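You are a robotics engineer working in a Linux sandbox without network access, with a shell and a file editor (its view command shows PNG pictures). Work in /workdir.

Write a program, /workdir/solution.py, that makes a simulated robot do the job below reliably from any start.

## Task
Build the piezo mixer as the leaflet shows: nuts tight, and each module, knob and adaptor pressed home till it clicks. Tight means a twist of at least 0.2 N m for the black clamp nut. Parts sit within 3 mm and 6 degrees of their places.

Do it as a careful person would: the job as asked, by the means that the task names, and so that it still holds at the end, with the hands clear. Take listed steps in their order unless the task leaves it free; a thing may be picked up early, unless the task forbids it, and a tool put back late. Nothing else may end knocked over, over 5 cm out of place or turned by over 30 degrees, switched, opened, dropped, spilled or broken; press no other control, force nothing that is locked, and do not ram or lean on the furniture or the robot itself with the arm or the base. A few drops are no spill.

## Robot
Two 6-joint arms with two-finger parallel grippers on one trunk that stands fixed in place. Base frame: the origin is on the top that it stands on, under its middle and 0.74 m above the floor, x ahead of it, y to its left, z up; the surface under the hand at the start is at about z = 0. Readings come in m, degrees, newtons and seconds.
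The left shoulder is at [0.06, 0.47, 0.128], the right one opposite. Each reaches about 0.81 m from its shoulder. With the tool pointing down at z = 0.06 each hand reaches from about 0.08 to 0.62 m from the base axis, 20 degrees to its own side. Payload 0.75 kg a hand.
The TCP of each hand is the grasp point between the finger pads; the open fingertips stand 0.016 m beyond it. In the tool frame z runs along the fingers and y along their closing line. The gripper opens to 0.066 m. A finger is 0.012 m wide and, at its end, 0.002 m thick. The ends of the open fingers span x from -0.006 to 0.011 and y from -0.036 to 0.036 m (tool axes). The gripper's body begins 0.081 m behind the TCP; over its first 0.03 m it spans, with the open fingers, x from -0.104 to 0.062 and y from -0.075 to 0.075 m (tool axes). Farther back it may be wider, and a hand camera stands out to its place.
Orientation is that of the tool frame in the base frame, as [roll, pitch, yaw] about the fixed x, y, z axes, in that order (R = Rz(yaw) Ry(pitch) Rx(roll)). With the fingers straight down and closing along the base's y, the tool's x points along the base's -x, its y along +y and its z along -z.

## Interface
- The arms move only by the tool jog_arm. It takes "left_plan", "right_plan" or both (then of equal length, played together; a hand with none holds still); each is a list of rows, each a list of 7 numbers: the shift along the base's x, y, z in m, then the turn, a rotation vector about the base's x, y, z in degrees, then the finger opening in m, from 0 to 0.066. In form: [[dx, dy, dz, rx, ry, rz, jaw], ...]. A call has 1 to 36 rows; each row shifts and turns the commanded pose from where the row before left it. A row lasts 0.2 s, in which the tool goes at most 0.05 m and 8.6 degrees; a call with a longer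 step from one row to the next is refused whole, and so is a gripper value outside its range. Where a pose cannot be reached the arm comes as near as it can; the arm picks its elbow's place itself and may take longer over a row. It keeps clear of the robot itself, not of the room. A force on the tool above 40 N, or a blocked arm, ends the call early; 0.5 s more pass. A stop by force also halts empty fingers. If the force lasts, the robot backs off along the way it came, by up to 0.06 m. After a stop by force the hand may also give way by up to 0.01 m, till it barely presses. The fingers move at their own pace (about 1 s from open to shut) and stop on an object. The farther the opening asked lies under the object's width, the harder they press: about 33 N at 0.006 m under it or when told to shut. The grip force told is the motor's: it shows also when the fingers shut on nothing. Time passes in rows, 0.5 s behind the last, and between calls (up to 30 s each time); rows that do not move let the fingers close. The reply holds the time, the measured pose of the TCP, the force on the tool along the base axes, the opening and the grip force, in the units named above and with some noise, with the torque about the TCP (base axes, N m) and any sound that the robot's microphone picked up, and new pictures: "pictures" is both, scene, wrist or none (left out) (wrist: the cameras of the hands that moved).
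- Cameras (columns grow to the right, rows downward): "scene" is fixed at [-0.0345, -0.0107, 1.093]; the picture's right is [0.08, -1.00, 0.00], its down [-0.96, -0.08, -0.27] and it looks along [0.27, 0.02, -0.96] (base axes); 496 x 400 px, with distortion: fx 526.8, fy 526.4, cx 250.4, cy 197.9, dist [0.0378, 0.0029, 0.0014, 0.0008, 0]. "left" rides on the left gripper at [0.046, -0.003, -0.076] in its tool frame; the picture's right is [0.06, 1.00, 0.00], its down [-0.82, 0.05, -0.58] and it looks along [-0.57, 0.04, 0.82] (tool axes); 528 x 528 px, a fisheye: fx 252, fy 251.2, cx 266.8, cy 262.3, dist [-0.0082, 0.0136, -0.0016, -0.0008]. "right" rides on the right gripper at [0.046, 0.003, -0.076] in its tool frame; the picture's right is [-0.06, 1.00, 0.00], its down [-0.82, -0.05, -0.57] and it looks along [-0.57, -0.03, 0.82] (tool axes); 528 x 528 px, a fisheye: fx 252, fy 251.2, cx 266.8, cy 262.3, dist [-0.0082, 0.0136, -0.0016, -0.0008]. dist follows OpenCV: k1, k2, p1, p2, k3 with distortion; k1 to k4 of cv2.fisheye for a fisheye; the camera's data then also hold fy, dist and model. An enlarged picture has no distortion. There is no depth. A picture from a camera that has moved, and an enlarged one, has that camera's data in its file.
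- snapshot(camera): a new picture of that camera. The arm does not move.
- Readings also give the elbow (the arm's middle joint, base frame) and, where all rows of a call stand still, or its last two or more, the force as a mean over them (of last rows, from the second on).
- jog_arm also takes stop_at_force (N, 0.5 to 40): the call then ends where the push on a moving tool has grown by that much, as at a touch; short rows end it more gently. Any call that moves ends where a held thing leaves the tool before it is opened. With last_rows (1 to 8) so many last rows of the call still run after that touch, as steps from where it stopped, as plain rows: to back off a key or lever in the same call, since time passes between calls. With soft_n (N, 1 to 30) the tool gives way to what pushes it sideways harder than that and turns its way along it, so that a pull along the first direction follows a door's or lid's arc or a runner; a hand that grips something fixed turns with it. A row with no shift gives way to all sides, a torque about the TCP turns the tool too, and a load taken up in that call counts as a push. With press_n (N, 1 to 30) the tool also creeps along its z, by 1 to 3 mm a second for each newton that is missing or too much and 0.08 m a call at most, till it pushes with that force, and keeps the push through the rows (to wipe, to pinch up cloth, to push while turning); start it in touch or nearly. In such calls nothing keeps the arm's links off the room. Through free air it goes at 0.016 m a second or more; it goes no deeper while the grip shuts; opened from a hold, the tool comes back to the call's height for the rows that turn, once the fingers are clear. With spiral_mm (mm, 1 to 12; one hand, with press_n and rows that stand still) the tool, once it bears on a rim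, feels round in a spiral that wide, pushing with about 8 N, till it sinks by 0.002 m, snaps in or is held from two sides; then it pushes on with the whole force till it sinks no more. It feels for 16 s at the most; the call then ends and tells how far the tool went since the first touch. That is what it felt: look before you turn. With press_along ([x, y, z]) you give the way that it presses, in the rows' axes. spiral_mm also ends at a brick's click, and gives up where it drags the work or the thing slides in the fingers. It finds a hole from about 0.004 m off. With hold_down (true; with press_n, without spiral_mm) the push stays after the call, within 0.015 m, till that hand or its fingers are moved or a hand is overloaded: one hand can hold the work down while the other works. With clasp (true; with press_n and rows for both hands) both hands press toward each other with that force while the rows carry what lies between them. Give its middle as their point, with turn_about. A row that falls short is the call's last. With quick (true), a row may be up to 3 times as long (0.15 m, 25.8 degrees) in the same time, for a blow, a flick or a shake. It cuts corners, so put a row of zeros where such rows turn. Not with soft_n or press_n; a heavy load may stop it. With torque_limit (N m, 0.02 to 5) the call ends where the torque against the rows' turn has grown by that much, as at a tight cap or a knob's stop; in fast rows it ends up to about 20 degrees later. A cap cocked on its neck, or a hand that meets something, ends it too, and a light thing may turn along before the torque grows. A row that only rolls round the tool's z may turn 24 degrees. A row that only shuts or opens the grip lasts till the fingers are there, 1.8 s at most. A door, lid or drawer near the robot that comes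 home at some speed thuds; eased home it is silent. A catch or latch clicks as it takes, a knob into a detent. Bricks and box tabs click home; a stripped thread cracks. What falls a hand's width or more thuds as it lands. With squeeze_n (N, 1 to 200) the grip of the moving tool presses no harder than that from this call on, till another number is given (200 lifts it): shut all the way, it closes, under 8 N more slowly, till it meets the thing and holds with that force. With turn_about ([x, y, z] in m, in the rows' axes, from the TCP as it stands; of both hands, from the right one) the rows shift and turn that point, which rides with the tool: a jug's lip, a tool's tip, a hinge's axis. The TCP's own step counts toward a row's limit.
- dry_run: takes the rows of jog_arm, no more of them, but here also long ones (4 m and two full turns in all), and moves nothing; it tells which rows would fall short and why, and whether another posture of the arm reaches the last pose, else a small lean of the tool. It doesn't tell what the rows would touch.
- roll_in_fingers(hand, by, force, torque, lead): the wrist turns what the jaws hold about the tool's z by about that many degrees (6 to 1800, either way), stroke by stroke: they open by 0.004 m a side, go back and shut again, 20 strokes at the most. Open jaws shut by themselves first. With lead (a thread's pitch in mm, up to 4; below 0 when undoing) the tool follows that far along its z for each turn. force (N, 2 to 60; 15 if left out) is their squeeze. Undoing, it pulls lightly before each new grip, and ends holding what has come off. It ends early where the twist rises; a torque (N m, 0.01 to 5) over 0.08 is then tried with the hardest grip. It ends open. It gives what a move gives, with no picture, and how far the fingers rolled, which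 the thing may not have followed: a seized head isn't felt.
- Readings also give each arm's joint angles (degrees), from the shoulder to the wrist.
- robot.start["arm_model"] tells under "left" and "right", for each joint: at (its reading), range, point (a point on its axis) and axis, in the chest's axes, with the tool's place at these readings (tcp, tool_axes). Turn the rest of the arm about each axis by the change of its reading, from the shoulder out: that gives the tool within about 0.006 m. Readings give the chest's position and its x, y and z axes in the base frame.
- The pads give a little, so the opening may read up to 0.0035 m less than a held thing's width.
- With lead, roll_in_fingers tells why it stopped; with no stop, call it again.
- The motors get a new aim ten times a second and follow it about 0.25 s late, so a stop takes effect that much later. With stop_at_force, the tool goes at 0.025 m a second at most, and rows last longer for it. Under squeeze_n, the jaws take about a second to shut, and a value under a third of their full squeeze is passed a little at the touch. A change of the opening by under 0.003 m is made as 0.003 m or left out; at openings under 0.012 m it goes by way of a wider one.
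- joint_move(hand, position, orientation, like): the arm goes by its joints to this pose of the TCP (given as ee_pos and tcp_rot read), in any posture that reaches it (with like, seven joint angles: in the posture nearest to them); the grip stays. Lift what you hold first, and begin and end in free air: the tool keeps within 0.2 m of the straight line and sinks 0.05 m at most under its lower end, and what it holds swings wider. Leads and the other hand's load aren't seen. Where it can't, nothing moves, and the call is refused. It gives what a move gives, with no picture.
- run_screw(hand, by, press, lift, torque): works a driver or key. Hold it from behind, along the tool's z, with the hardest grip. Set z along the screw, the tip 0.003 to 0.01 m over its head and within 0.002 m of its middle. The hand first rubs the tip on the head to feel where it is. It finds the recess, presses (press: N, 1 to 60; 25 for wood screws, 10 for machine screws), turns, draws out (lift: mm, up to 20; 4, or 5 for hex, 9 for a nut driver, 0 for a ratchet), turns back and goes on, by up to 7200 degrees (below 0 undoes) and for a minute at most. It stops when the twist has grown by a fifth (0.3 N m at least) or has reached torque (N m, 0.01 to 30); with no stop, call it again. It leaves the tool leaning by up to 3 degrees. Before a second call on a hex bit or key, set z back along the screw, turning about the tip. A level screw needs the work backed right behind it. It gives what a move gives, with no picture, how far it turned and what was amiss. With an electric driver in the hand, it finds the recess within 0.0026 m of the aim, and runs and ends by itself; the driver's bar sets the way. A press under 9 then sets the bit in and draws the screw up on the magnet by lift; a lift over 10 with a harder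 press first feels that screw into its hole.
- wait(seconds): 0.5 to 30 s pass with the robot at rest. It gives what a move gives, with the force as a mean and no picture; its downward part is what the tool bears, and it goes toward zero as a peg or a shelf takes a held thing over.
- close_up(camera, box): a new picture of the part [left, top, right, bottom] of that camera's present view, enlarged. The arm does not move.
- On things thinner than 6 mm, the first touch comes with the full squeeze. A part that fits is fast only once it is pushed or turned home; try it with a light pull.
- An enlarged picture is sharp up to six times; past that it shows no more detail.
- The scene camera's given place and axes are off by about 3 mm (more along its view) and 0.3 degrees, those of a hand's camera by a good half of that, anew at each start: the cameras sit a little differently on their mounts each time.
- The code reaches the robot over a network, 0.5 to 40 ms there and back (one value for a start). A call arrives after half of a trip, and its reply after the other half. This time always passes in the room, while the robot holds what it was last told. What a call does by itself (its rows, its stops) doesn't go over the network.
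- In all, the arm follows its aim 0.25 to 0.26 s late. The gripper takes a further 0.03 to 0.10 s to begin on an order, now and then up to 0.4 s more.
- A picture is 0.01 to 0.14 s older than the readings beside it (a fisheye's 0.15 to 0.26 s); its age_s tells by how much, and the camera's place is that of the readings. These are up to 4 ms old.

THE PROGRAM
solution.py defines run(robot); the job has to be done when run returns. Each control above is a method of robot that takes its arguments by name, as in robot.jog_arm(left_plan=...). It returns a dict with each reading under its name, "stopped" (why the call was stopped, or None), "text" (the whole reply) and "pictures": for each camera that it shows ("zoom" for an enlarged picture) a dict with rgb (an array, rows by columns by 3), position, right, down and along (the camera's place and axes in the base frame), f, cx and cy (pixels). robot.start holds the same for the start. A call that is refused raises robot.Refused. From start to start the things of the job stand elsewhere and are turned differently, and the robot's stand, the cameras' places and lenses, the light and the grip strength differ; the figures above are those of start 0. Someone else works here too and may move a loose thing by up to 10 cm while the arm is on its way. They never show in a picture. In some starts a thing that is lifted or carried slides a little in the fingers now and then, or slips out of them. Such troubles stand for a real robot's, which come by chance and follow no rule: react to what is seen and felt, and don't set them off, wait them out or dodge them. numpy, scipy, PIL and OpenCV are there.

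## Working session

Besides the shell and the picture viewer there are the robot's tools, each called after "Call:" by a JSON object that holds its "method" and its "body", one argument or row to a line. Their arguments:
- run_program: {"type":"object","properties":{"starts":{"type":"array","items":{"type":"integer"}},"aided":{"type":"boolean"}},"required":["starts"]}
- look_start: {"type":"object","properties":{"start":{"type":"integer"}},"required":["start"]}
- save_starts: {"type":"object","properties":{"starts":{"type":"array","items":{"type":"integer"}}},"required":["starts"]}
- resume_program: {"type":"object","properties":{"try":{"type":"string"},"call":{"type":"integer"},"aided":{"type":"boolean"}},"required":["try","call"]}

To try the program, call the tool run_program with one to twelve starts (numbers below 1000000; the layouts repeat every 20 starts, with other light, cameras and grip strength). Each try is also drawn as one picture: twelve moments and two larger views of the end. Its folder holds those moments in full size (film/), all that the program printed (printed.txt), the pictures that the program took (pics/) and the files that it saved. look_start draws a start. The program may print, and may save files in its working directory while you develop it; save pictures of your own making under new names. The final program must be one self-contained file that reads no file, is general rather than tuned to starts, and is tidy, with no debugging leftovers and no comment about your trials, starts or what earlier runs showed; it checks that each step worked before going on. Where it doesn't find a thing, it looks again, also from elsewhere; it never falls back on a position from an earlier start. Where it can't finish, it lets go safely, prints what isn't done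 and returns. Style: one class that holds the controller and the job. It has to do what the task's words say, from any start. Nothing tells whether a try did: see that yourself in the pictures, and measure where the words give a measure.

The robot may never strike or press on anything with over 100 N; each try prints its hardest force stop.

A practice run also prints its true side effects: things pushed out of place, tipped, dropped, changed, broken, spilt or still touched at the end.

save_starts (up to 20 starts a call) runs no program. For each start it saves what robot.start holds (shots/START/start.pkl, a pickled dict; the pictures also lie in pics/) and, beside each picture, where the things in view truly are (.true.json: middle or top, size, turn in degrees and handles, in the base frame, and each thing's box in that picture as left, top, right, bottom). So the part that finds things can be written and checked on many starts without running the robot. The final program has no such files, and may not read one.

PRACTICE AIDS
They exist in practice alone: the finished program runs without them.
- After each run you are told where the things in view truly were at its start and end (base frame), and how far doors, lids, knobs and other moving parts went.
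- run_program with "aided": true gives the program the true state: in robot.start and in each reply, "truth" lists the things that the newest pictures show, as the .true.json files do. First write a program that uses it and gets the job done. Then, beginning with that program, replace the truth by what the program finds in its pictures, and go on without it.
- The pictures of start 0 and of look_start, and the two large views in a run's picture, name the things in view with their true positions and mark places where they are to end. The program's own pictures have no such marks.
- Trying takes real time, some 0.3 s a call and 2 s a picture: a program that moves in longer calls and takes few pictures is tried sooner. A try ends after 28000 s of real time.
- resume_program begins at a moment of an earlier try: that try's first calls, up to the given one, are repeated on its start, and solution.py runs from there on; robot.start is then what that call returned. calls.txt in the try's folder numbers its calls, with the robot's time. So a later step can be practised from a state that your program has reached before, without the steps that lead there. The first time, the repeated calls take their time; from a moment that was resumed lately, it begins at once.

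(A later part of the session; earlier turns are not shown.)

View /workdir/tmp/m.png

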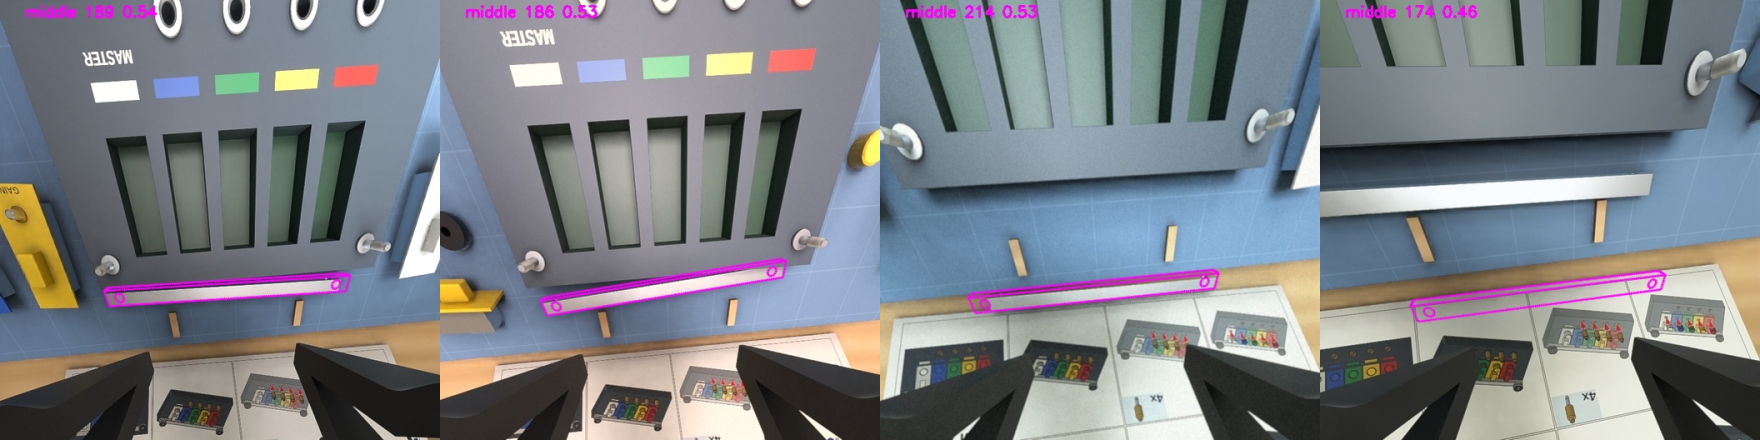

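```bash
cd /workdir && python build.py && wc final.py && ls
```

```text
1723 lines; longest 131
 1723 11257 88104 final.py
__pycache__
build.py
data.py
dbg.py
dev.py
final.py
harness.py
kin.py
m.py
old
pics
runs
shots
solution.py
src
start0
t_data.py
t_mod.py
t_phys.py
t_push.py
t_run.py
t_slip.py
tmp
```

```bash
cd /workdir && sed -n 1,560p final.py
```

```text
"""Builds the piezo mixer: five modules, the locking bar, two clamp nuts, five knobs and four adaptors.

The hand cameras are first calibrated on the console. Each part is then found by fitting its shape to the
edges in the pictures, gripped (set down and gripped anew if it lies awkwardly), checked in the fingers,
pressed or screwed home, and looked at once more in its seat.
"""
import functools
import itertools
from types import SimpleNamespace

import cv2
import numpy as np
from scipy.optimize import least_squares
from scipy.spatial.transform import Rotation

# ---------------------------------------------------------------- poses
# Lengths are in mm and angles in degrees; a pose is a 4 x 4 matrix.

X, Y, Z = np.eye(3)


def unit(v):
    return v / np.maximum(np.linalg.norm(v, axis=-1, keepdims=True), 1e-12)


def pose(at=(0, 0, 0), turn=(0, 0, 0)):
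    """The pose at a point, turned by a rotation vector or a rotation matrix."""
    result = np.eye(4)
    turn = np.asarray(turn, float)
    result[:3, :3] = turn if turn.ndim == 2 else cv2.Rodrigues(np.radians(turn))[0]
    result[:3, 3] = at
    return result


def inverse(frame):
    return pose(-frame[:3, :3].T @ frame[:3, 3], frame[:3, :3].T)


def carry(frame, points):
    return np.asarray(points, float) @ frame[:3, :3].T + frame[:3, 3]


def shifted(frame, by):
    return pose(frame[:3, 3] + by, frame[:3, :3])


def turn_of(frame):
    return Rotation.from_matrix(frame[:3, :3]).as_rotvec(degrees=True)


def offset(start, end):
    """Shift and turn from one pose to another, in the axes of the first."""
    step = inverse(start) @ end
    return np.r_[step[:3, 3], turn_of(step)]


def angle_between(a, b):
    return np.degrees(np.arccos(np.clip(unit(a) @ unit(b), -1, 1)))


def heading(v):
    return np.degrees(np.arctan2(v[1], v[0]))


def wrapped(angle):
    return (angle + 180) % 360 - 180


# ---------------------------------------------------------------- cameras

def view_of(picture):
    """A picture with its lens and its camera's pose as the robot reads it."""
    axes = np.column_stack([picture["right"], picture["down"], picture["along"]])
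    u, _, vt = np.linalg.svd(axes)
    return SimpleNamespace(
        rgb=picture["rgb"],
        soft=cv2.GaussianBlur(picture["rgb"].astype(np.float32), (0, 0), 0.9),
        size=np.array(picture["rgb"].shape[1::-1]),
        focal=np.array([picture["f"], picture.get("fy", picture["f"])]),
        centre=np.array([picture["cx"], picture["cy"]]),
        dist=list(picture["dist"]) if picture.get("model") == "fisheye" else None,
        pose=pose(1000 * np.asarray(picture["position"]), u @ vt),
        ridges={})


def project(view, points):
    """Pixels of points given in the camera's frame."""
    flat, depth = points[:, :2], points[:, 2:]
    if view.dist:
        radius = np.maximum(np.linalg.norm(flat, axis=1, keepdims=True), 1e-9)
        theta = np.arctan2(radius, depth)
        flat = flat / radius * theta * np.polyval([*view.dist[::-1], 1], np.minimum(theta, 1.3) ** 2)
    else:
        flat = flat / np.maximum(depth, 1e-3)
    return flat * view.focal + view.centre


def rays(view, pixels):
    """Unit directions, in the camera's frame, of pixels."""
    aim = np.asarray(pixels, float).reshape(-1, 2)
    flat = (aim - view.centre) / view.focal
    if not view.dist:
        return unit(np.column_stack([flat, np.ones(len(flat))]))
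    for _ in range(4):
        theta = np.linalg.norm(flat, axis=1, keepdims=True)
        result = np.hstack([flat * np.sinc(theta / np.pi), np.cos(theta)])
        flat = flat + (aim - project(view, result)) / view.focal
    return result


def in_picture(view, pixels, margin=4):
    inside = np.all((pixels > margin) & (pixels < view.size - 1 - margin), axis=1)
    if view.dist:
        inside &= np.linalg.norm((pixels - view.centre) / view.focal, axis=1) < 1.04
    return inside


def sample(image, pixels):
    """Interpolated values of an image at an array of pixels."""
    grid = pixels.reshape(len(pixels), -1, 2).astype(np.float32)
    values = cv2.remap(image, grid, None, cv2.INTER_LINEAR, borderMode=cv2.BORDER_REPLICATE)
    return values.reshape(pixels.shape[:-1] + image.shape[2:])


# ---------------------------------------------------------------- shapes

def line_points(a, b, step):
    a, b = np.array(a, float), np.array(b, float)
    count = max(1, round(np.linalg.norm(b - a) / step))
    return np.hstack([a + np.outer((np.arange(count) + 0.5) / count, b - a), np.tile(unit(b - a), (count, 1))])


def frame_points(x0, x1, y0, y1, z, step):
    corners = [(x0, y0, z), (x1, y0, z), (x1, y1, z), (x0, y1, z)]
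    return np.vstack([line_points(corners[i - 1], corners[i], step) for i in range(4)])


def ring_points(x, y, radius, z, step):
    angles = np.linspace(0, 2 * np.pi, max(10, round(2 * np.pi * radius / step)), endpoint=False)
    c, s, zero = np.cos(angles), np.sin(angles), np.zeros(len(angles))
    return np.column_stack([x + radius * c, y + radius * s, z + zero, -s, c, zero])


def shape(step, boxes=(), rods=(), frames=(), rings=()):
    """A solid of boxes (x0, x1, y0, y1, z0, z1) and upright rods (x, y, radius, z0, z1).

    Its edges, and the frames and rings drawn on it, are sampled as points with tangents.
    """
    edges = [frame_points(*frame, step) for frame in frames] + [ring_points(*ring, step) for ring in rings]
    for x0, x1, y0, y1, z0, z1 in boxes:
        edges += [frame_points(x0, x1, y0, y1, z, step) for z in (z0, z1)]
        edges += [line_points((x, y, z0), (x, y, z1), step) for x in (x0, x1) for y in (y0, y1)]
    for x, y, radius, z0, z1 in rods:
        edges += [ring_points(x, y, radius, z, step) for z in (z0, z1)]
    return solid_of(step, np.array(boxes, float).reshape(-1, 3, 2), list(rods), np.vstack(edges))


def solid_of(step, boxes, rods, edges):
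    low, high = edges[:, :3].min(axis=0), edges[:, :3].max(axis=0)
    return SimpleNamespace(step=step, boxes=boxes, rods=rods, edges=edges,
                           low=low, high=high, middle=(low + high) / 2, radius=np.linalg.norm(high - low) / 2)


def moved(solid, by):
    rods = [rod + np.array([by[0], by[1], 0, by[2], by[2]]) for rod in solid.rods]
    return solid_of(solid.step, solid.boxes + by[:, None], rods, solid.edges + np.r_[by, 0, 0, 0])


def joined(first, second):
    return solid_of(first.step, np.vstack([first.boxes, second.boxes]), first.rods + second.rods,
                    np.vstack([first.edges, second.edges]))


def distance(solid, points):
    """How far each point, given in a shape's frame, lies outside it; negative inside."""
    beyond = [np.abs(points - box.mean(axis=1)) - (box[:, 1] - box[:, 0]) / 2 for box in solid.boxes]
    beyond += [np.column_stack([np.hypot(points[:, 0] - x, points[:, 1] - y) - radius,
                                np.abs(points[:, 2] - (z0 + z1) / 2) - (z1 - z0) / 2])
               for x, y, radius, z0, z1 in solid.rods]
    return np.min([np.linalg.norm(np.maximum(b, 0), axis=1) + np.minimum(b.max(axis=1), 0) for b in beyond], axis=0)


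def clearance(balls, things, least=30.0):
    """The smallest gap between balls (x, y, z, radius) and (shape, pose) pairs, if it is under the least so far."""
    for solid, frame in things:
        points = (balls[:, :3] - frame[:3, 3]) @ frame[:3, :3]
        near = np.maximum(solid.low - points, points - solid.high).max(axis=1) - balls[:, 3] < max(least, 0)
        if near.any():
            least = min(least, (distance(solid, points[near]) - balls[near, 3]).min())
    return least


def cast(solid, eye, directions, shrink=0.0):
    """For each piece of a shape and each ray from the eye: how many direction lengths away it is hit."""
    d = np.where(np.abs(directions) < 1e-9, 1e-9, directions)
    hits = []
    for box in solid.boxes:
        a, b = (box[:, 0] + shrink - eye) / d, (box[:, 1] - shrink - eye) / d
        near, far = np.minimum(a, b).max(axis=1), np.maximum(a, b).min(axis=1)
        hits.append(np.where((near < far) & (near > 0), near, np.inf))
    for x, y, radius, z0, z1 in solid.rods:
        away = eye[:2] - (x, y)
        square = (d[:, :2] ** 2).sum(axis=1)
        middle = -(d[:, :2] @ away) / square
        half = np.sqrt(np.maximum(middle ** 2 - (away @ away - (radius - shrink) ** 2) / square, 0))
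        a, b = (z0 + shrink - eye[2]) / d[:, 2], (z1 - shrink - eye[2]) / d[:, 2]
        near, far = np.maximum(middle - half, np.minimum(a, b)), np.minimum(middle + half, np.maximum(a, b))
        hits.append(np.where((near < far) & (near > 0), near, np.inf))
    return np.array(hits)


def covered(others, points, shrink=0.0):
    """Which points of the camera's frame lie behind one of the (shape, pose in that frame) pairs."""
    result = np.zeros(len(points), bool)
    for solid, frame in others:
        middle = carry(frame, solid.middle)
        nearest = np.clip(points @ middle / (points * points).sum(axis=1), 0, 1)[:, None] * points
        near = np.linalg.norm(nearest - middle, axis=1) < solid.radius + 2 * abs(shrink)
        if near.any():
            result[near] |= cast(solid, inverse(frame)[:3, 3], points[near] @ frame[:3, :3], shrink).min(axis=0) < 1
    return result


def visible_edges(view, solid, frame, others=()):
    """The edge samples that the camera sees of a shape whose pose in the camera's frame is given."""
    eye = inverse(frame)[:3, 3]
    edges = [solid.edges]
    for x, y, radius, z0, z1 in solid.rods:
        away = eye[:2] - (x, y)
        if np.linalg.norm(away) > 1.2 * radius:
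            spread = np.arccos(radius / np.linalg.norm(away))
            for angle in np.arctan2(away[1], away[0]) + np.array([-spread, spread]):
                foot = (x + radius * np.cos(angle), y + radius * np.sin(angle))
                edges.append(line_points((*foot, z0), (*foot, z1), solid.step))
    edges = np.vstack(edges)
    edges = edges[in_picture(view, project(view, carry(frame, edges[:, :3])))]
    edges = edges[cast(solid, eye, edges[:, :3] - eye, 0.03).min(axis=0) > 1]
    return edges[~covered(others, carry(frame, edges[:, :3]), -1.0)]


def free_mask(view, things, margin):
    """Which pixels of a picture show none of the (shape, pose) pairs, each grown by a margin."""
    width, height = view.size // 3
    pixels = np.dstack(np.meshgrid(np.arange(width), np.arange(height))).reshape(-1, 2) * 3 + 1
    points = 1000 * rays(view, pixels)
    back = inverse(view.pose)
    free = in_picture(view, pixels) & (points[:, 2] > 580)
    free[free] = ~covered([(s, back @ f) for s, f in things], points[free], -margin)
    return cv2.resize(free.reshape(height, width).astype(np.float32), tuple(view.size.tolist()))


def edge_pixels(view, frame, edges):
    """Pixels and image normals of edge samples."""
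    pixels = project(view, carry(frame, edges[:, :3]))
    along = unit(project(view, carry(frame, edges[:, :3] + 0.1 * edges[:, 3:])) - pixels)
    return pixels, along[:, ::-1] * (1, -1)


# ---------------------------------------------------------------- fitting shapes to pictures

def solitude(frame, edges, cell):
    """Weights under which edge samples that fall on one another in the picture count only once."""
    cells = np.floor(unit(carry(frame, edges[:, :3]))[:, :2] * np.linalg.norm(carry(frame, edges[0, :3])) / cell) @ (1, 1e4)
    _, which, count = np.unique(cells, return_inverse=True, return_counts=True)
    return 1 / count[which]


def find_edges(view, pixels, normals, reach):
    """How far along each normal the picture's edge lies, and how clear it is (0 to 1)."""
    steps = np.arange(-np.ceil(reach) - 2, np.ceil(reach) + 3)
    line = pixels[:, None] + steps[:, None] * normals[:, None]
    along = 1.5 * normals[:, None, ::-1] * (1, -1)
    profile = (sample(view.soft, line) + sample(view.soft, line + along) + sample(view.soft, line - along)) / 3
    slope = np.linalg.norm(profile[:, 2:] - profile[:, :-2], axis=2) / 2
    before, here, after = slope[:, :-2], slope[:, 1:-1], slope[:, 2:]
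    steps = steps[2:-2]
    clear = np.where((here >= before) & (here > after), here ** 2 / (here ** 2 + 16), 0)
    pick = np.arange(len(pixels)), np.argmax(
        clear * (here + 1) ** 0.2 * np.exp(-0.8 * (steps / reach) ** 2), axis=1)
    bend = np.minimum(before[pick] - 2 * here[pick] + after[pick], -1e-6)
    return steps[pick[1]] + np.clip((before[pick] - after[pick]) / (2 * bend), -0.5, 0.5), clear[pick]


def fit_edges(sights, solid, start, spread, reaches=(10, 7, 5, 3.5, 2.5, 2), anchor=None, axes=np.eye(4)):
    """Move a shape until its edges lie on those in the pictures.

    sights are (view, things in the way), all in the frame of start, the shape's pose to begin with.
    spread tells how far the result may be from the anchor, by shift and turn along the axes of a pose.
    The result holds the pose, the share of the visible edges that were found, and a score.
    """
    frame, anchor = start, start if anchor is None else anchor
    axes = np.kron(np.eye(2), axes[:3, :3].T @ start[:3, :3])
    stiffness = axes.T @ np.diag(1 / np.asarray(spread, float) ** 2) @ axes
    for reach in reaches:
        rows = []
        for view, others in sights:
            back = inverse(view.pose)
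            local = back @ frame
            edges = visible_edges(view, solid, local, [(s, back @ f) for s, f in others])
            if len(edges) < 6:
                continue
            pixels, normals = edge_pixels(view, local, edges)
            pull = np.column_stack([((project(view, carry(local, edges[:, :3] + 0.01 * axis)) - pixels)
                                     * normals).sum(axis=1) / 0.01 for axis in (X, Y, Z)])
            noise = np.maximum(0.2 * np.linalg.norm(pull, axis=1), 0.5)
            rows.append(np.column_stack([pull, np.radians(np.cross(edges[:, :3], pull)), noise,
                                         *find_edges(view, pixels, normals, reach),
                                         solitude(local, edges, max(solid.step, 1.5)), normals]))
        if not rows:
            return SimpleNamespace(pose=start, share=0.0, score=0.0)
        table = np.vstack(rows)
        slope, (noise, gap, clear, alone), normals = table[:, :6], table[:, 6:10].T, table[:, 10:]
        drawn = offset(frame, anchor)
        step = np.zeros(6)
        for scale in np.maximum(reach * np.array([0.8, 0.4, 0.25, 0.2]), 0.8):
            weight = alone * clear / (1 + ((gap - slope @ step) / scale) ** 2) ** 2
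            weight *= min(1, 40 * len(rows) / (weight.sum() + 1e-6)) / np.maximum(noise, scale / 2) ** 2
            step = np.linalg.solve(slope.T @ (weight[:, None] * slope) + stiffness,
                                   slope.T @ (weight * gap) + stiffness @ drawn)
        frame = frame @ pose(step[:3], step[3:])
    found = np.minimum(2 * clear, 1) * np.exp(-0.5 * ((gap - slope @ step) / np.maximum(0.8 * noise, 1)) ** 2)
    facing = alone * (normals @ unit(np.array([(1, 0), (1, 1), (0, 1), (-1, 1)], float)).T).T ** 4
    weakest = ((facing @ found + 1) / (facing.sum(axis=1) + 2)).min()
    share = (alone @ found / alone.sum() + weakest) / 2
    return SimpleNamespace(pose=frame, share=share, score=max(solid.step, 1.5) * alone.sum() * share ** 3)


def gradients(image):
    """The products xx, xy and yy of an image's slopes, summed over its colours."""
    gx, gy = (cv2.Sobel(image, cv2.CV_32F, *order, scale=1 / 8) for order in ((1, 0), (0, 1)))
    return (gx * gx).sum(axis=2), (gx * gy).sum(axis=2), (gy * gy).sum(axis=2)


def corner_map(view, mask, size):
    """How strongly edges of more than one direction meet around each pixel, counting those in the mask."""
    xx, xy, yy = gradients(view.soft)
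    weight = mask / (xx + yy + 60)
    xx, xy, yy = (cv2.GaussianBlur(product * weight, (0, 0), size) for product in (xx, xy, yy))
    return (xx + yy) / 2 - np.hypot((xx - yy) / 2, xy)


def ridge_maps(view, shrink):
    """How clearly an edge runs through each pixel of the shrunken picture, for eight directions."""
    if shrink not in view.ridges:
        small = cv2.resize(view.soft, None, fx=1 / shrink, fy=1 / shrink, interpolation=cv2.INTER_AREA)
        xx, xy, yy = gradients(small)
        maps = []
        for angle in np.arange(8) * np.pi / 4:
            lead = np.maximum((xx - yy) * np.float32(np.cos(angle)) + xy * np.float32(2 * np.sin(angle)), 0)
            maps.append(cv2.GaussianBlur(lead / (xx + yy + 25), (0, 0), 0.8))
        view.ridges[shrink] = np.array(maps)
    return view.ridges[shrink]


def slide_edges(view, solid, frame, others, reach, shrink, keep=3):
    """The best few (score, pose) found by sliding a shape's outline over the picture by up to reach pixels."""
    edges = visible_edges(view, solid, frame, others)
    if len(edges) < 6:
        return []
    edges = edges[::1 + len(edges) // 400]
    pixels, normals = edge_pixels(view, frame, edges)
    span = int(np.ceil(reach / shrink))
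    maps = np.pad(ridge_maps(view, shrink), ((0, 0), (span, span + 1), (span, span + 1)))
    cells = np.round((pixels + 0.5) / shrink - 0.5).astype(int)
    bins = np.round(np.arctan2(normals[:, 1], normals[:, 0]) / (np.pi / 8)).astype(int) % 8
    score = np.zeros((2 * span + 1, 2 * span + 1), np.float32)
    weights = solitude(frame, edges, max(solid.step, 3))
    weights = weights / np.sqrt(np.bincount(bins // 2, weights)[bins // 2] + 3)
    for (u, v), direction, weight in zip(cells, bins, (weights / weights.sum()).astype(np.float32)):
        score += weight * maps[direction, v:v + 2 * span + 1, u:u + 2 * span + 1]
    rows, columns = np.nonzero(score == cv2.dilate(score, np.ones((5, 5))))
    middle = pixels.mean(axis=0)
    found = []
    for i in np.argsort(-score[rows, columns])[:keep]:
        before, after = rays(view, [middle, middle + shrink * (np.array([columns[i], rows[i]]) - span)])
        pivot = carry(frame, edges[:, :3]).mean(axis=0)
        moved = pose(turn=unit(np.cross(before, after)) * angle_between(before, after))
        found.append((score[rows[i], columns[i]], shifted(frame, carry(moved, pivot) - pivot)))
    return found


def painted_pixels(view, solid, frame, pieces, others):
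    """The colours of the pixels at which the camera sees certain pieces of a shape."""
    back = inverse(view.pose)
    local = back @ frame
    outline = project(view, carry(local, solid.edges[:, :3]))
    pixels = np.dstack(np.meshgrid(*np.linspace(outline.min(axis=0), outline.max(axis=0), 60).T)).reshape(-1, 2)
    directions = rays(view, pixels)
    hits = cast(solid, inverse(local)[:3, 3], directions @ local[:3, :3], 0.6)
    depth = hits.min(axis=0)
    seen = in_picture(view, pixels) & np.isfinite(depth) & np.isin(hits.argmin(axis=0), pieces)
    seen[seen] = ~covered([(s, back @ f) for s, f in others], directions[seen] * depth[seen, None], -1.5)
    return sample(view.soft, pixels)[seen]


def level(view, frame, like):
    """A pose moved along the camera's line of sight to the height of another."""
    ray = frame[:3, 3] - view.pose[:3, 3]
    return shifted(frame, ray * (like[2, 3] - frame[2, 3]) / min(ray[2], -0.3 * np.linalg.norm(ray)))


NO_FIT = SimpleNamespace(pose=None, share=0.0, score=0.0)


def best_of(*fits):
    return max(fits, key=lambda fit: fit.score, default=NO_FIT)


# ---------------------------------------------------------------- planning

def cheapest_way(cost, toll):
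    """The cheapest chain of moves from rest 0 to rest 1, if each costs a toll and cost[rest, hold] at both ends.

    Gives the total and the (rest, hold) pairs at the ends of the moves, or None.
    """
    left = np.where(np.arange(len(cost)) == 1, 0, np.inf)
    for _ in range(5):
        onward = (cost[1:] + left[1:, None]).min(axis=0)
        left = np.minimum(left, (cost + onward).min(axis=1) + toll)
    if np.isinf(left[0]):
        return None
    rest, ends = 0, []
    while rest != 1:
        hold = (cost[rest] + onward).argmin()
        ends.append((rest, hold))
        rest = 1 + (cost[1:, hold] + left[1:]).argmin()
        ends.append((rest, hold))
    return left[0], ends


# ---------------------------------------------------------------- arms

STIFFNESS = np.array([3.15, 4.9, 6.9, 1.09, 3.4, 0.6])     # N m for each degree that a joint is held back
FINEST = np.array([0.08, 0.2, 0.12, 0.15, 0.15, 0.2])      # joint steps too small to be worth turning back for
RUN_UP = np.array([0.3, -0.7, -0.8, -0.6, 1.2, 0.4])       # joint steps back to where a fine move sets out from
STRIDE = np.array([2, 2, 1.5, 1, 1, 1]) / 6.5              # rows of a call for each degree of a joint
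OPEN, SPARES = 66.0, (14, 10, 7)                          # the jaws' widest, and their play around a part
APPROACH, LIFT = 45.0, 50.0                               # a part is neared along the fingers and lifted straight up


def read_pose(reply, side):
    turn = Rotation.from_euler("xyz", reply[side + "_tcp_rot"], degrees=True).as_matrix()
    return pose(1000 * np.array(reply[side + "_ee_pos"]), turn)


def arm_of(start, side):
    """The build and the state of one arm."""
    model = start["arm_model"][side]
    points = 1000 * np.array(model["point"])
    upper, ranges = points[3] - points[1], np.delete(np.array(model["range"]), 2, axis=0)
    lens = view_of(start["pictures"][side])
    read = read_pose(start, side)
    out = np.cross(model["axis"][1], Z)
    arm = SimpleNamespace(
        side=side, sign=1 if side == "left" else -1,
        shoulder=points[1] + 1000 * np.array(start["chest position"]),
        lengths=np.linalg.norm([upper, points[5] - points[3], 1000 * np.array(model["tcp"]) - points[5]], axis=1),
        crook=np.degrees(np.arctan2(upper @ out, upper[2])) - model["at"][1],
        low=np.maximum(ranges[:, 0] + 6, [-180, -180, 20, -120, 18, -180]), high=ranges[:, 1] - 6,
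        lens=lens, mount=inverse(read) @ lens.pose,
        error=np.zeros(12), fixes=[], read=read, pose=read,
        jaw=OPEN, gap=OPEN, force=np.zeros(3), twist=0.0, held=None, hold=None, parked=False)
    rebase(arm)
    return arm


def rebase(arm):
    """Take the commanded pose to be the one that holds the arm where it is."""
    arm.aim, arm.meant, arm.way, arm.bias = arm.read, joints(arm, arm.read), np.zeros(6), np.zeros(6)
    arm.bias = shortfall(command(arm), arm.read)


def links(arm, q):
    """The frames at the shoulder, the elbow, the wrist and the TCP for joint angles q."""
    shoulder = pose(arm.shoulder, q[0] * Z)
    elbow = shoulder @ pose(turn=(q[1] + arm.crook) * Y) @ pose(arm.lengths[0] * Z, (q[2] - arm.crook) * Y)
    wrist = elbow @ pose(arm.lengths[1] * Z, q[3] * Z)
    return shoulder, elbow, wrist, wrist @ pose(turn=q[4] * Y) @ pose(arm.lengths[2] * Z, q[5] * Z)


def joints(arm, tool):
    """Joint angles for a pose of the TCP, or an array of poses; beyond its reach the arm is taken as stretched."""
    upper, fore, hand = arm.lengths
    x, y, z = np.moveaxis(tool[..., :3, 3] - hand * tool[..., :3, 2] - arm.shoulder, -1, 0)
    swing = np.arctan2(y, x)
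    bend = np.arccos(np.clip((x * x + y * y + z * z - upper ** 2 - fore ** 2) / (2 * upper * fore), -1, 1))
    lean = np.arctan2(np.hypot(x, y), z) - np.arctan2(fore * np.sin(bend), upper + fore * np.cos(bend))
    tx, ty, up = np.moveaxis(tool[..., :3, :3], (-2, -1), (0, 1))
    out, side = np.cos(swing) * tx + np.sin(swing) * ty, np.cos(swing) * ty - np.sin(swing) * tx
    down = np.cos(lean + bend) * out - np.sin(lean + bend) * up
    ahead = np.sin(lean + bend) * out + np.cos(lean + bend) * up
    wrist = np.arctan2(side[2], down[2]), np.arccos(np.clip(ahead[2], -1, 1)), np.arctan2(ahead[1], -ahead[0])
    return np.degrees(np.stack([swing, lean, bend, *wrist], axis=-1)) + arm.crook * np.array([0, -1, 1, 0, 0, 0])


def command(arm, lead=0):
    """The commanded pose under which the soft joints come to the angles that they are meant to have.

    They sag under the arm's weight, and friction holds each one back from the way that it last went.
    """
    upper, fore = np.sin(np.radians(arm.meant[1] + np.array([arm.crook, arm.meant[2]])))
    weight = upper + 0.55 * fore
    sag = np.array([0, 0.2 + 1.05 * weight, 0.7 * fore - 0.3, 0, 0, 0])
    friction = np.array([0.15, 0.48 + 0.62 * weight, 0.4, 0.13, 0.16, 0.13])
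    return shifted(links(arm, arm.meant - sag + arm.way * friction + lead)[3] @ pose(turn=arm.bias[3:]), arm.bias[:3])


def shortfall(have, want):
    """What a pose lacks of another: a shift along the base's axes and a turn about its own."""
    return np.r_[(want - have)[:3, 3], offset(have, want)[3:]]


def intended(arm):
    """Where the TCP would truly be if the joints had done as they were meant to."""
    return links(arm, arm.meant + arm.error[:6])[3]


def leverage(arm, q, point):
    """The joints' torques (N m) for each newton along x, y and z at a point that rides with the tool."""
    local = carry(inverse(links(arm, q)[3]), point)
    return np.array([carry(links(arm, q + nudge)[3], local) - point for nudge in 0.01 * np.eye(6)]) / np.radians(10)


def true_pose(arm, read, error):
    return links(arm, joints(arm, read) + error[:6])[3]


def true_camera(arm, read, camera, error):
    """Where a hand's camera truly is, given the joints' offsets and the error of its mount."""
    return true_pose(arm, read, error) @ pose(error[6:9], error[9:]) @ inverse(read) @ camera


def slack(arm, tool):
    """How far, in degrees, the joints stay inside their working range at a pose; negative if out of it."""
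    q = joints(arm, tool)
    return np.minimum(q - arm.low, arm.high - q).min(axis=-1)


def tilt_of(tool):
    """How far the fingers are from pointing straight down."""
    return np.degrees(np.arccos(np.clip(-tool[..., 2, 2], -1, 1)))


def strain(arm, tools):
    """How awkward it is to work at each of some poses, coming and going included; infinite if out of reach."""
    least = np.min([slack(arm, t) for t in (tools, tools @ pose(-APPROACH * Z), pose(LIFT * Z) @ tools)], axis=0)
    cost = (np.maximum(15 - least, 0) / 5) ** 2 + (tilt_of(tools) / 40) ** 2 + (joints(arm, tools)[..., 5] / 150) ** 2
    return np.where((least > 1) & (tilt_of(tools) < 56) & (np.abs(tools[..., 2, 1]) < 0.7), cost, np.inf)


def cramp_of(room):
    """How awkward it is to work with so little room."""
    return np.where(room > -10, (np.maximum(7 - room, 0) / 2.5) ** 2 + 25 * np.maximum(-room, 0), np.inf)


def hand_pose(at, yaw=0.0, lean=0.0):
    """Fingers down at a point. At yaw 0 they close along y; lean turns them about their closing line."""
    return pose(at, yaw * Z) @ pose(turn=(180 + lean) * Y)
```

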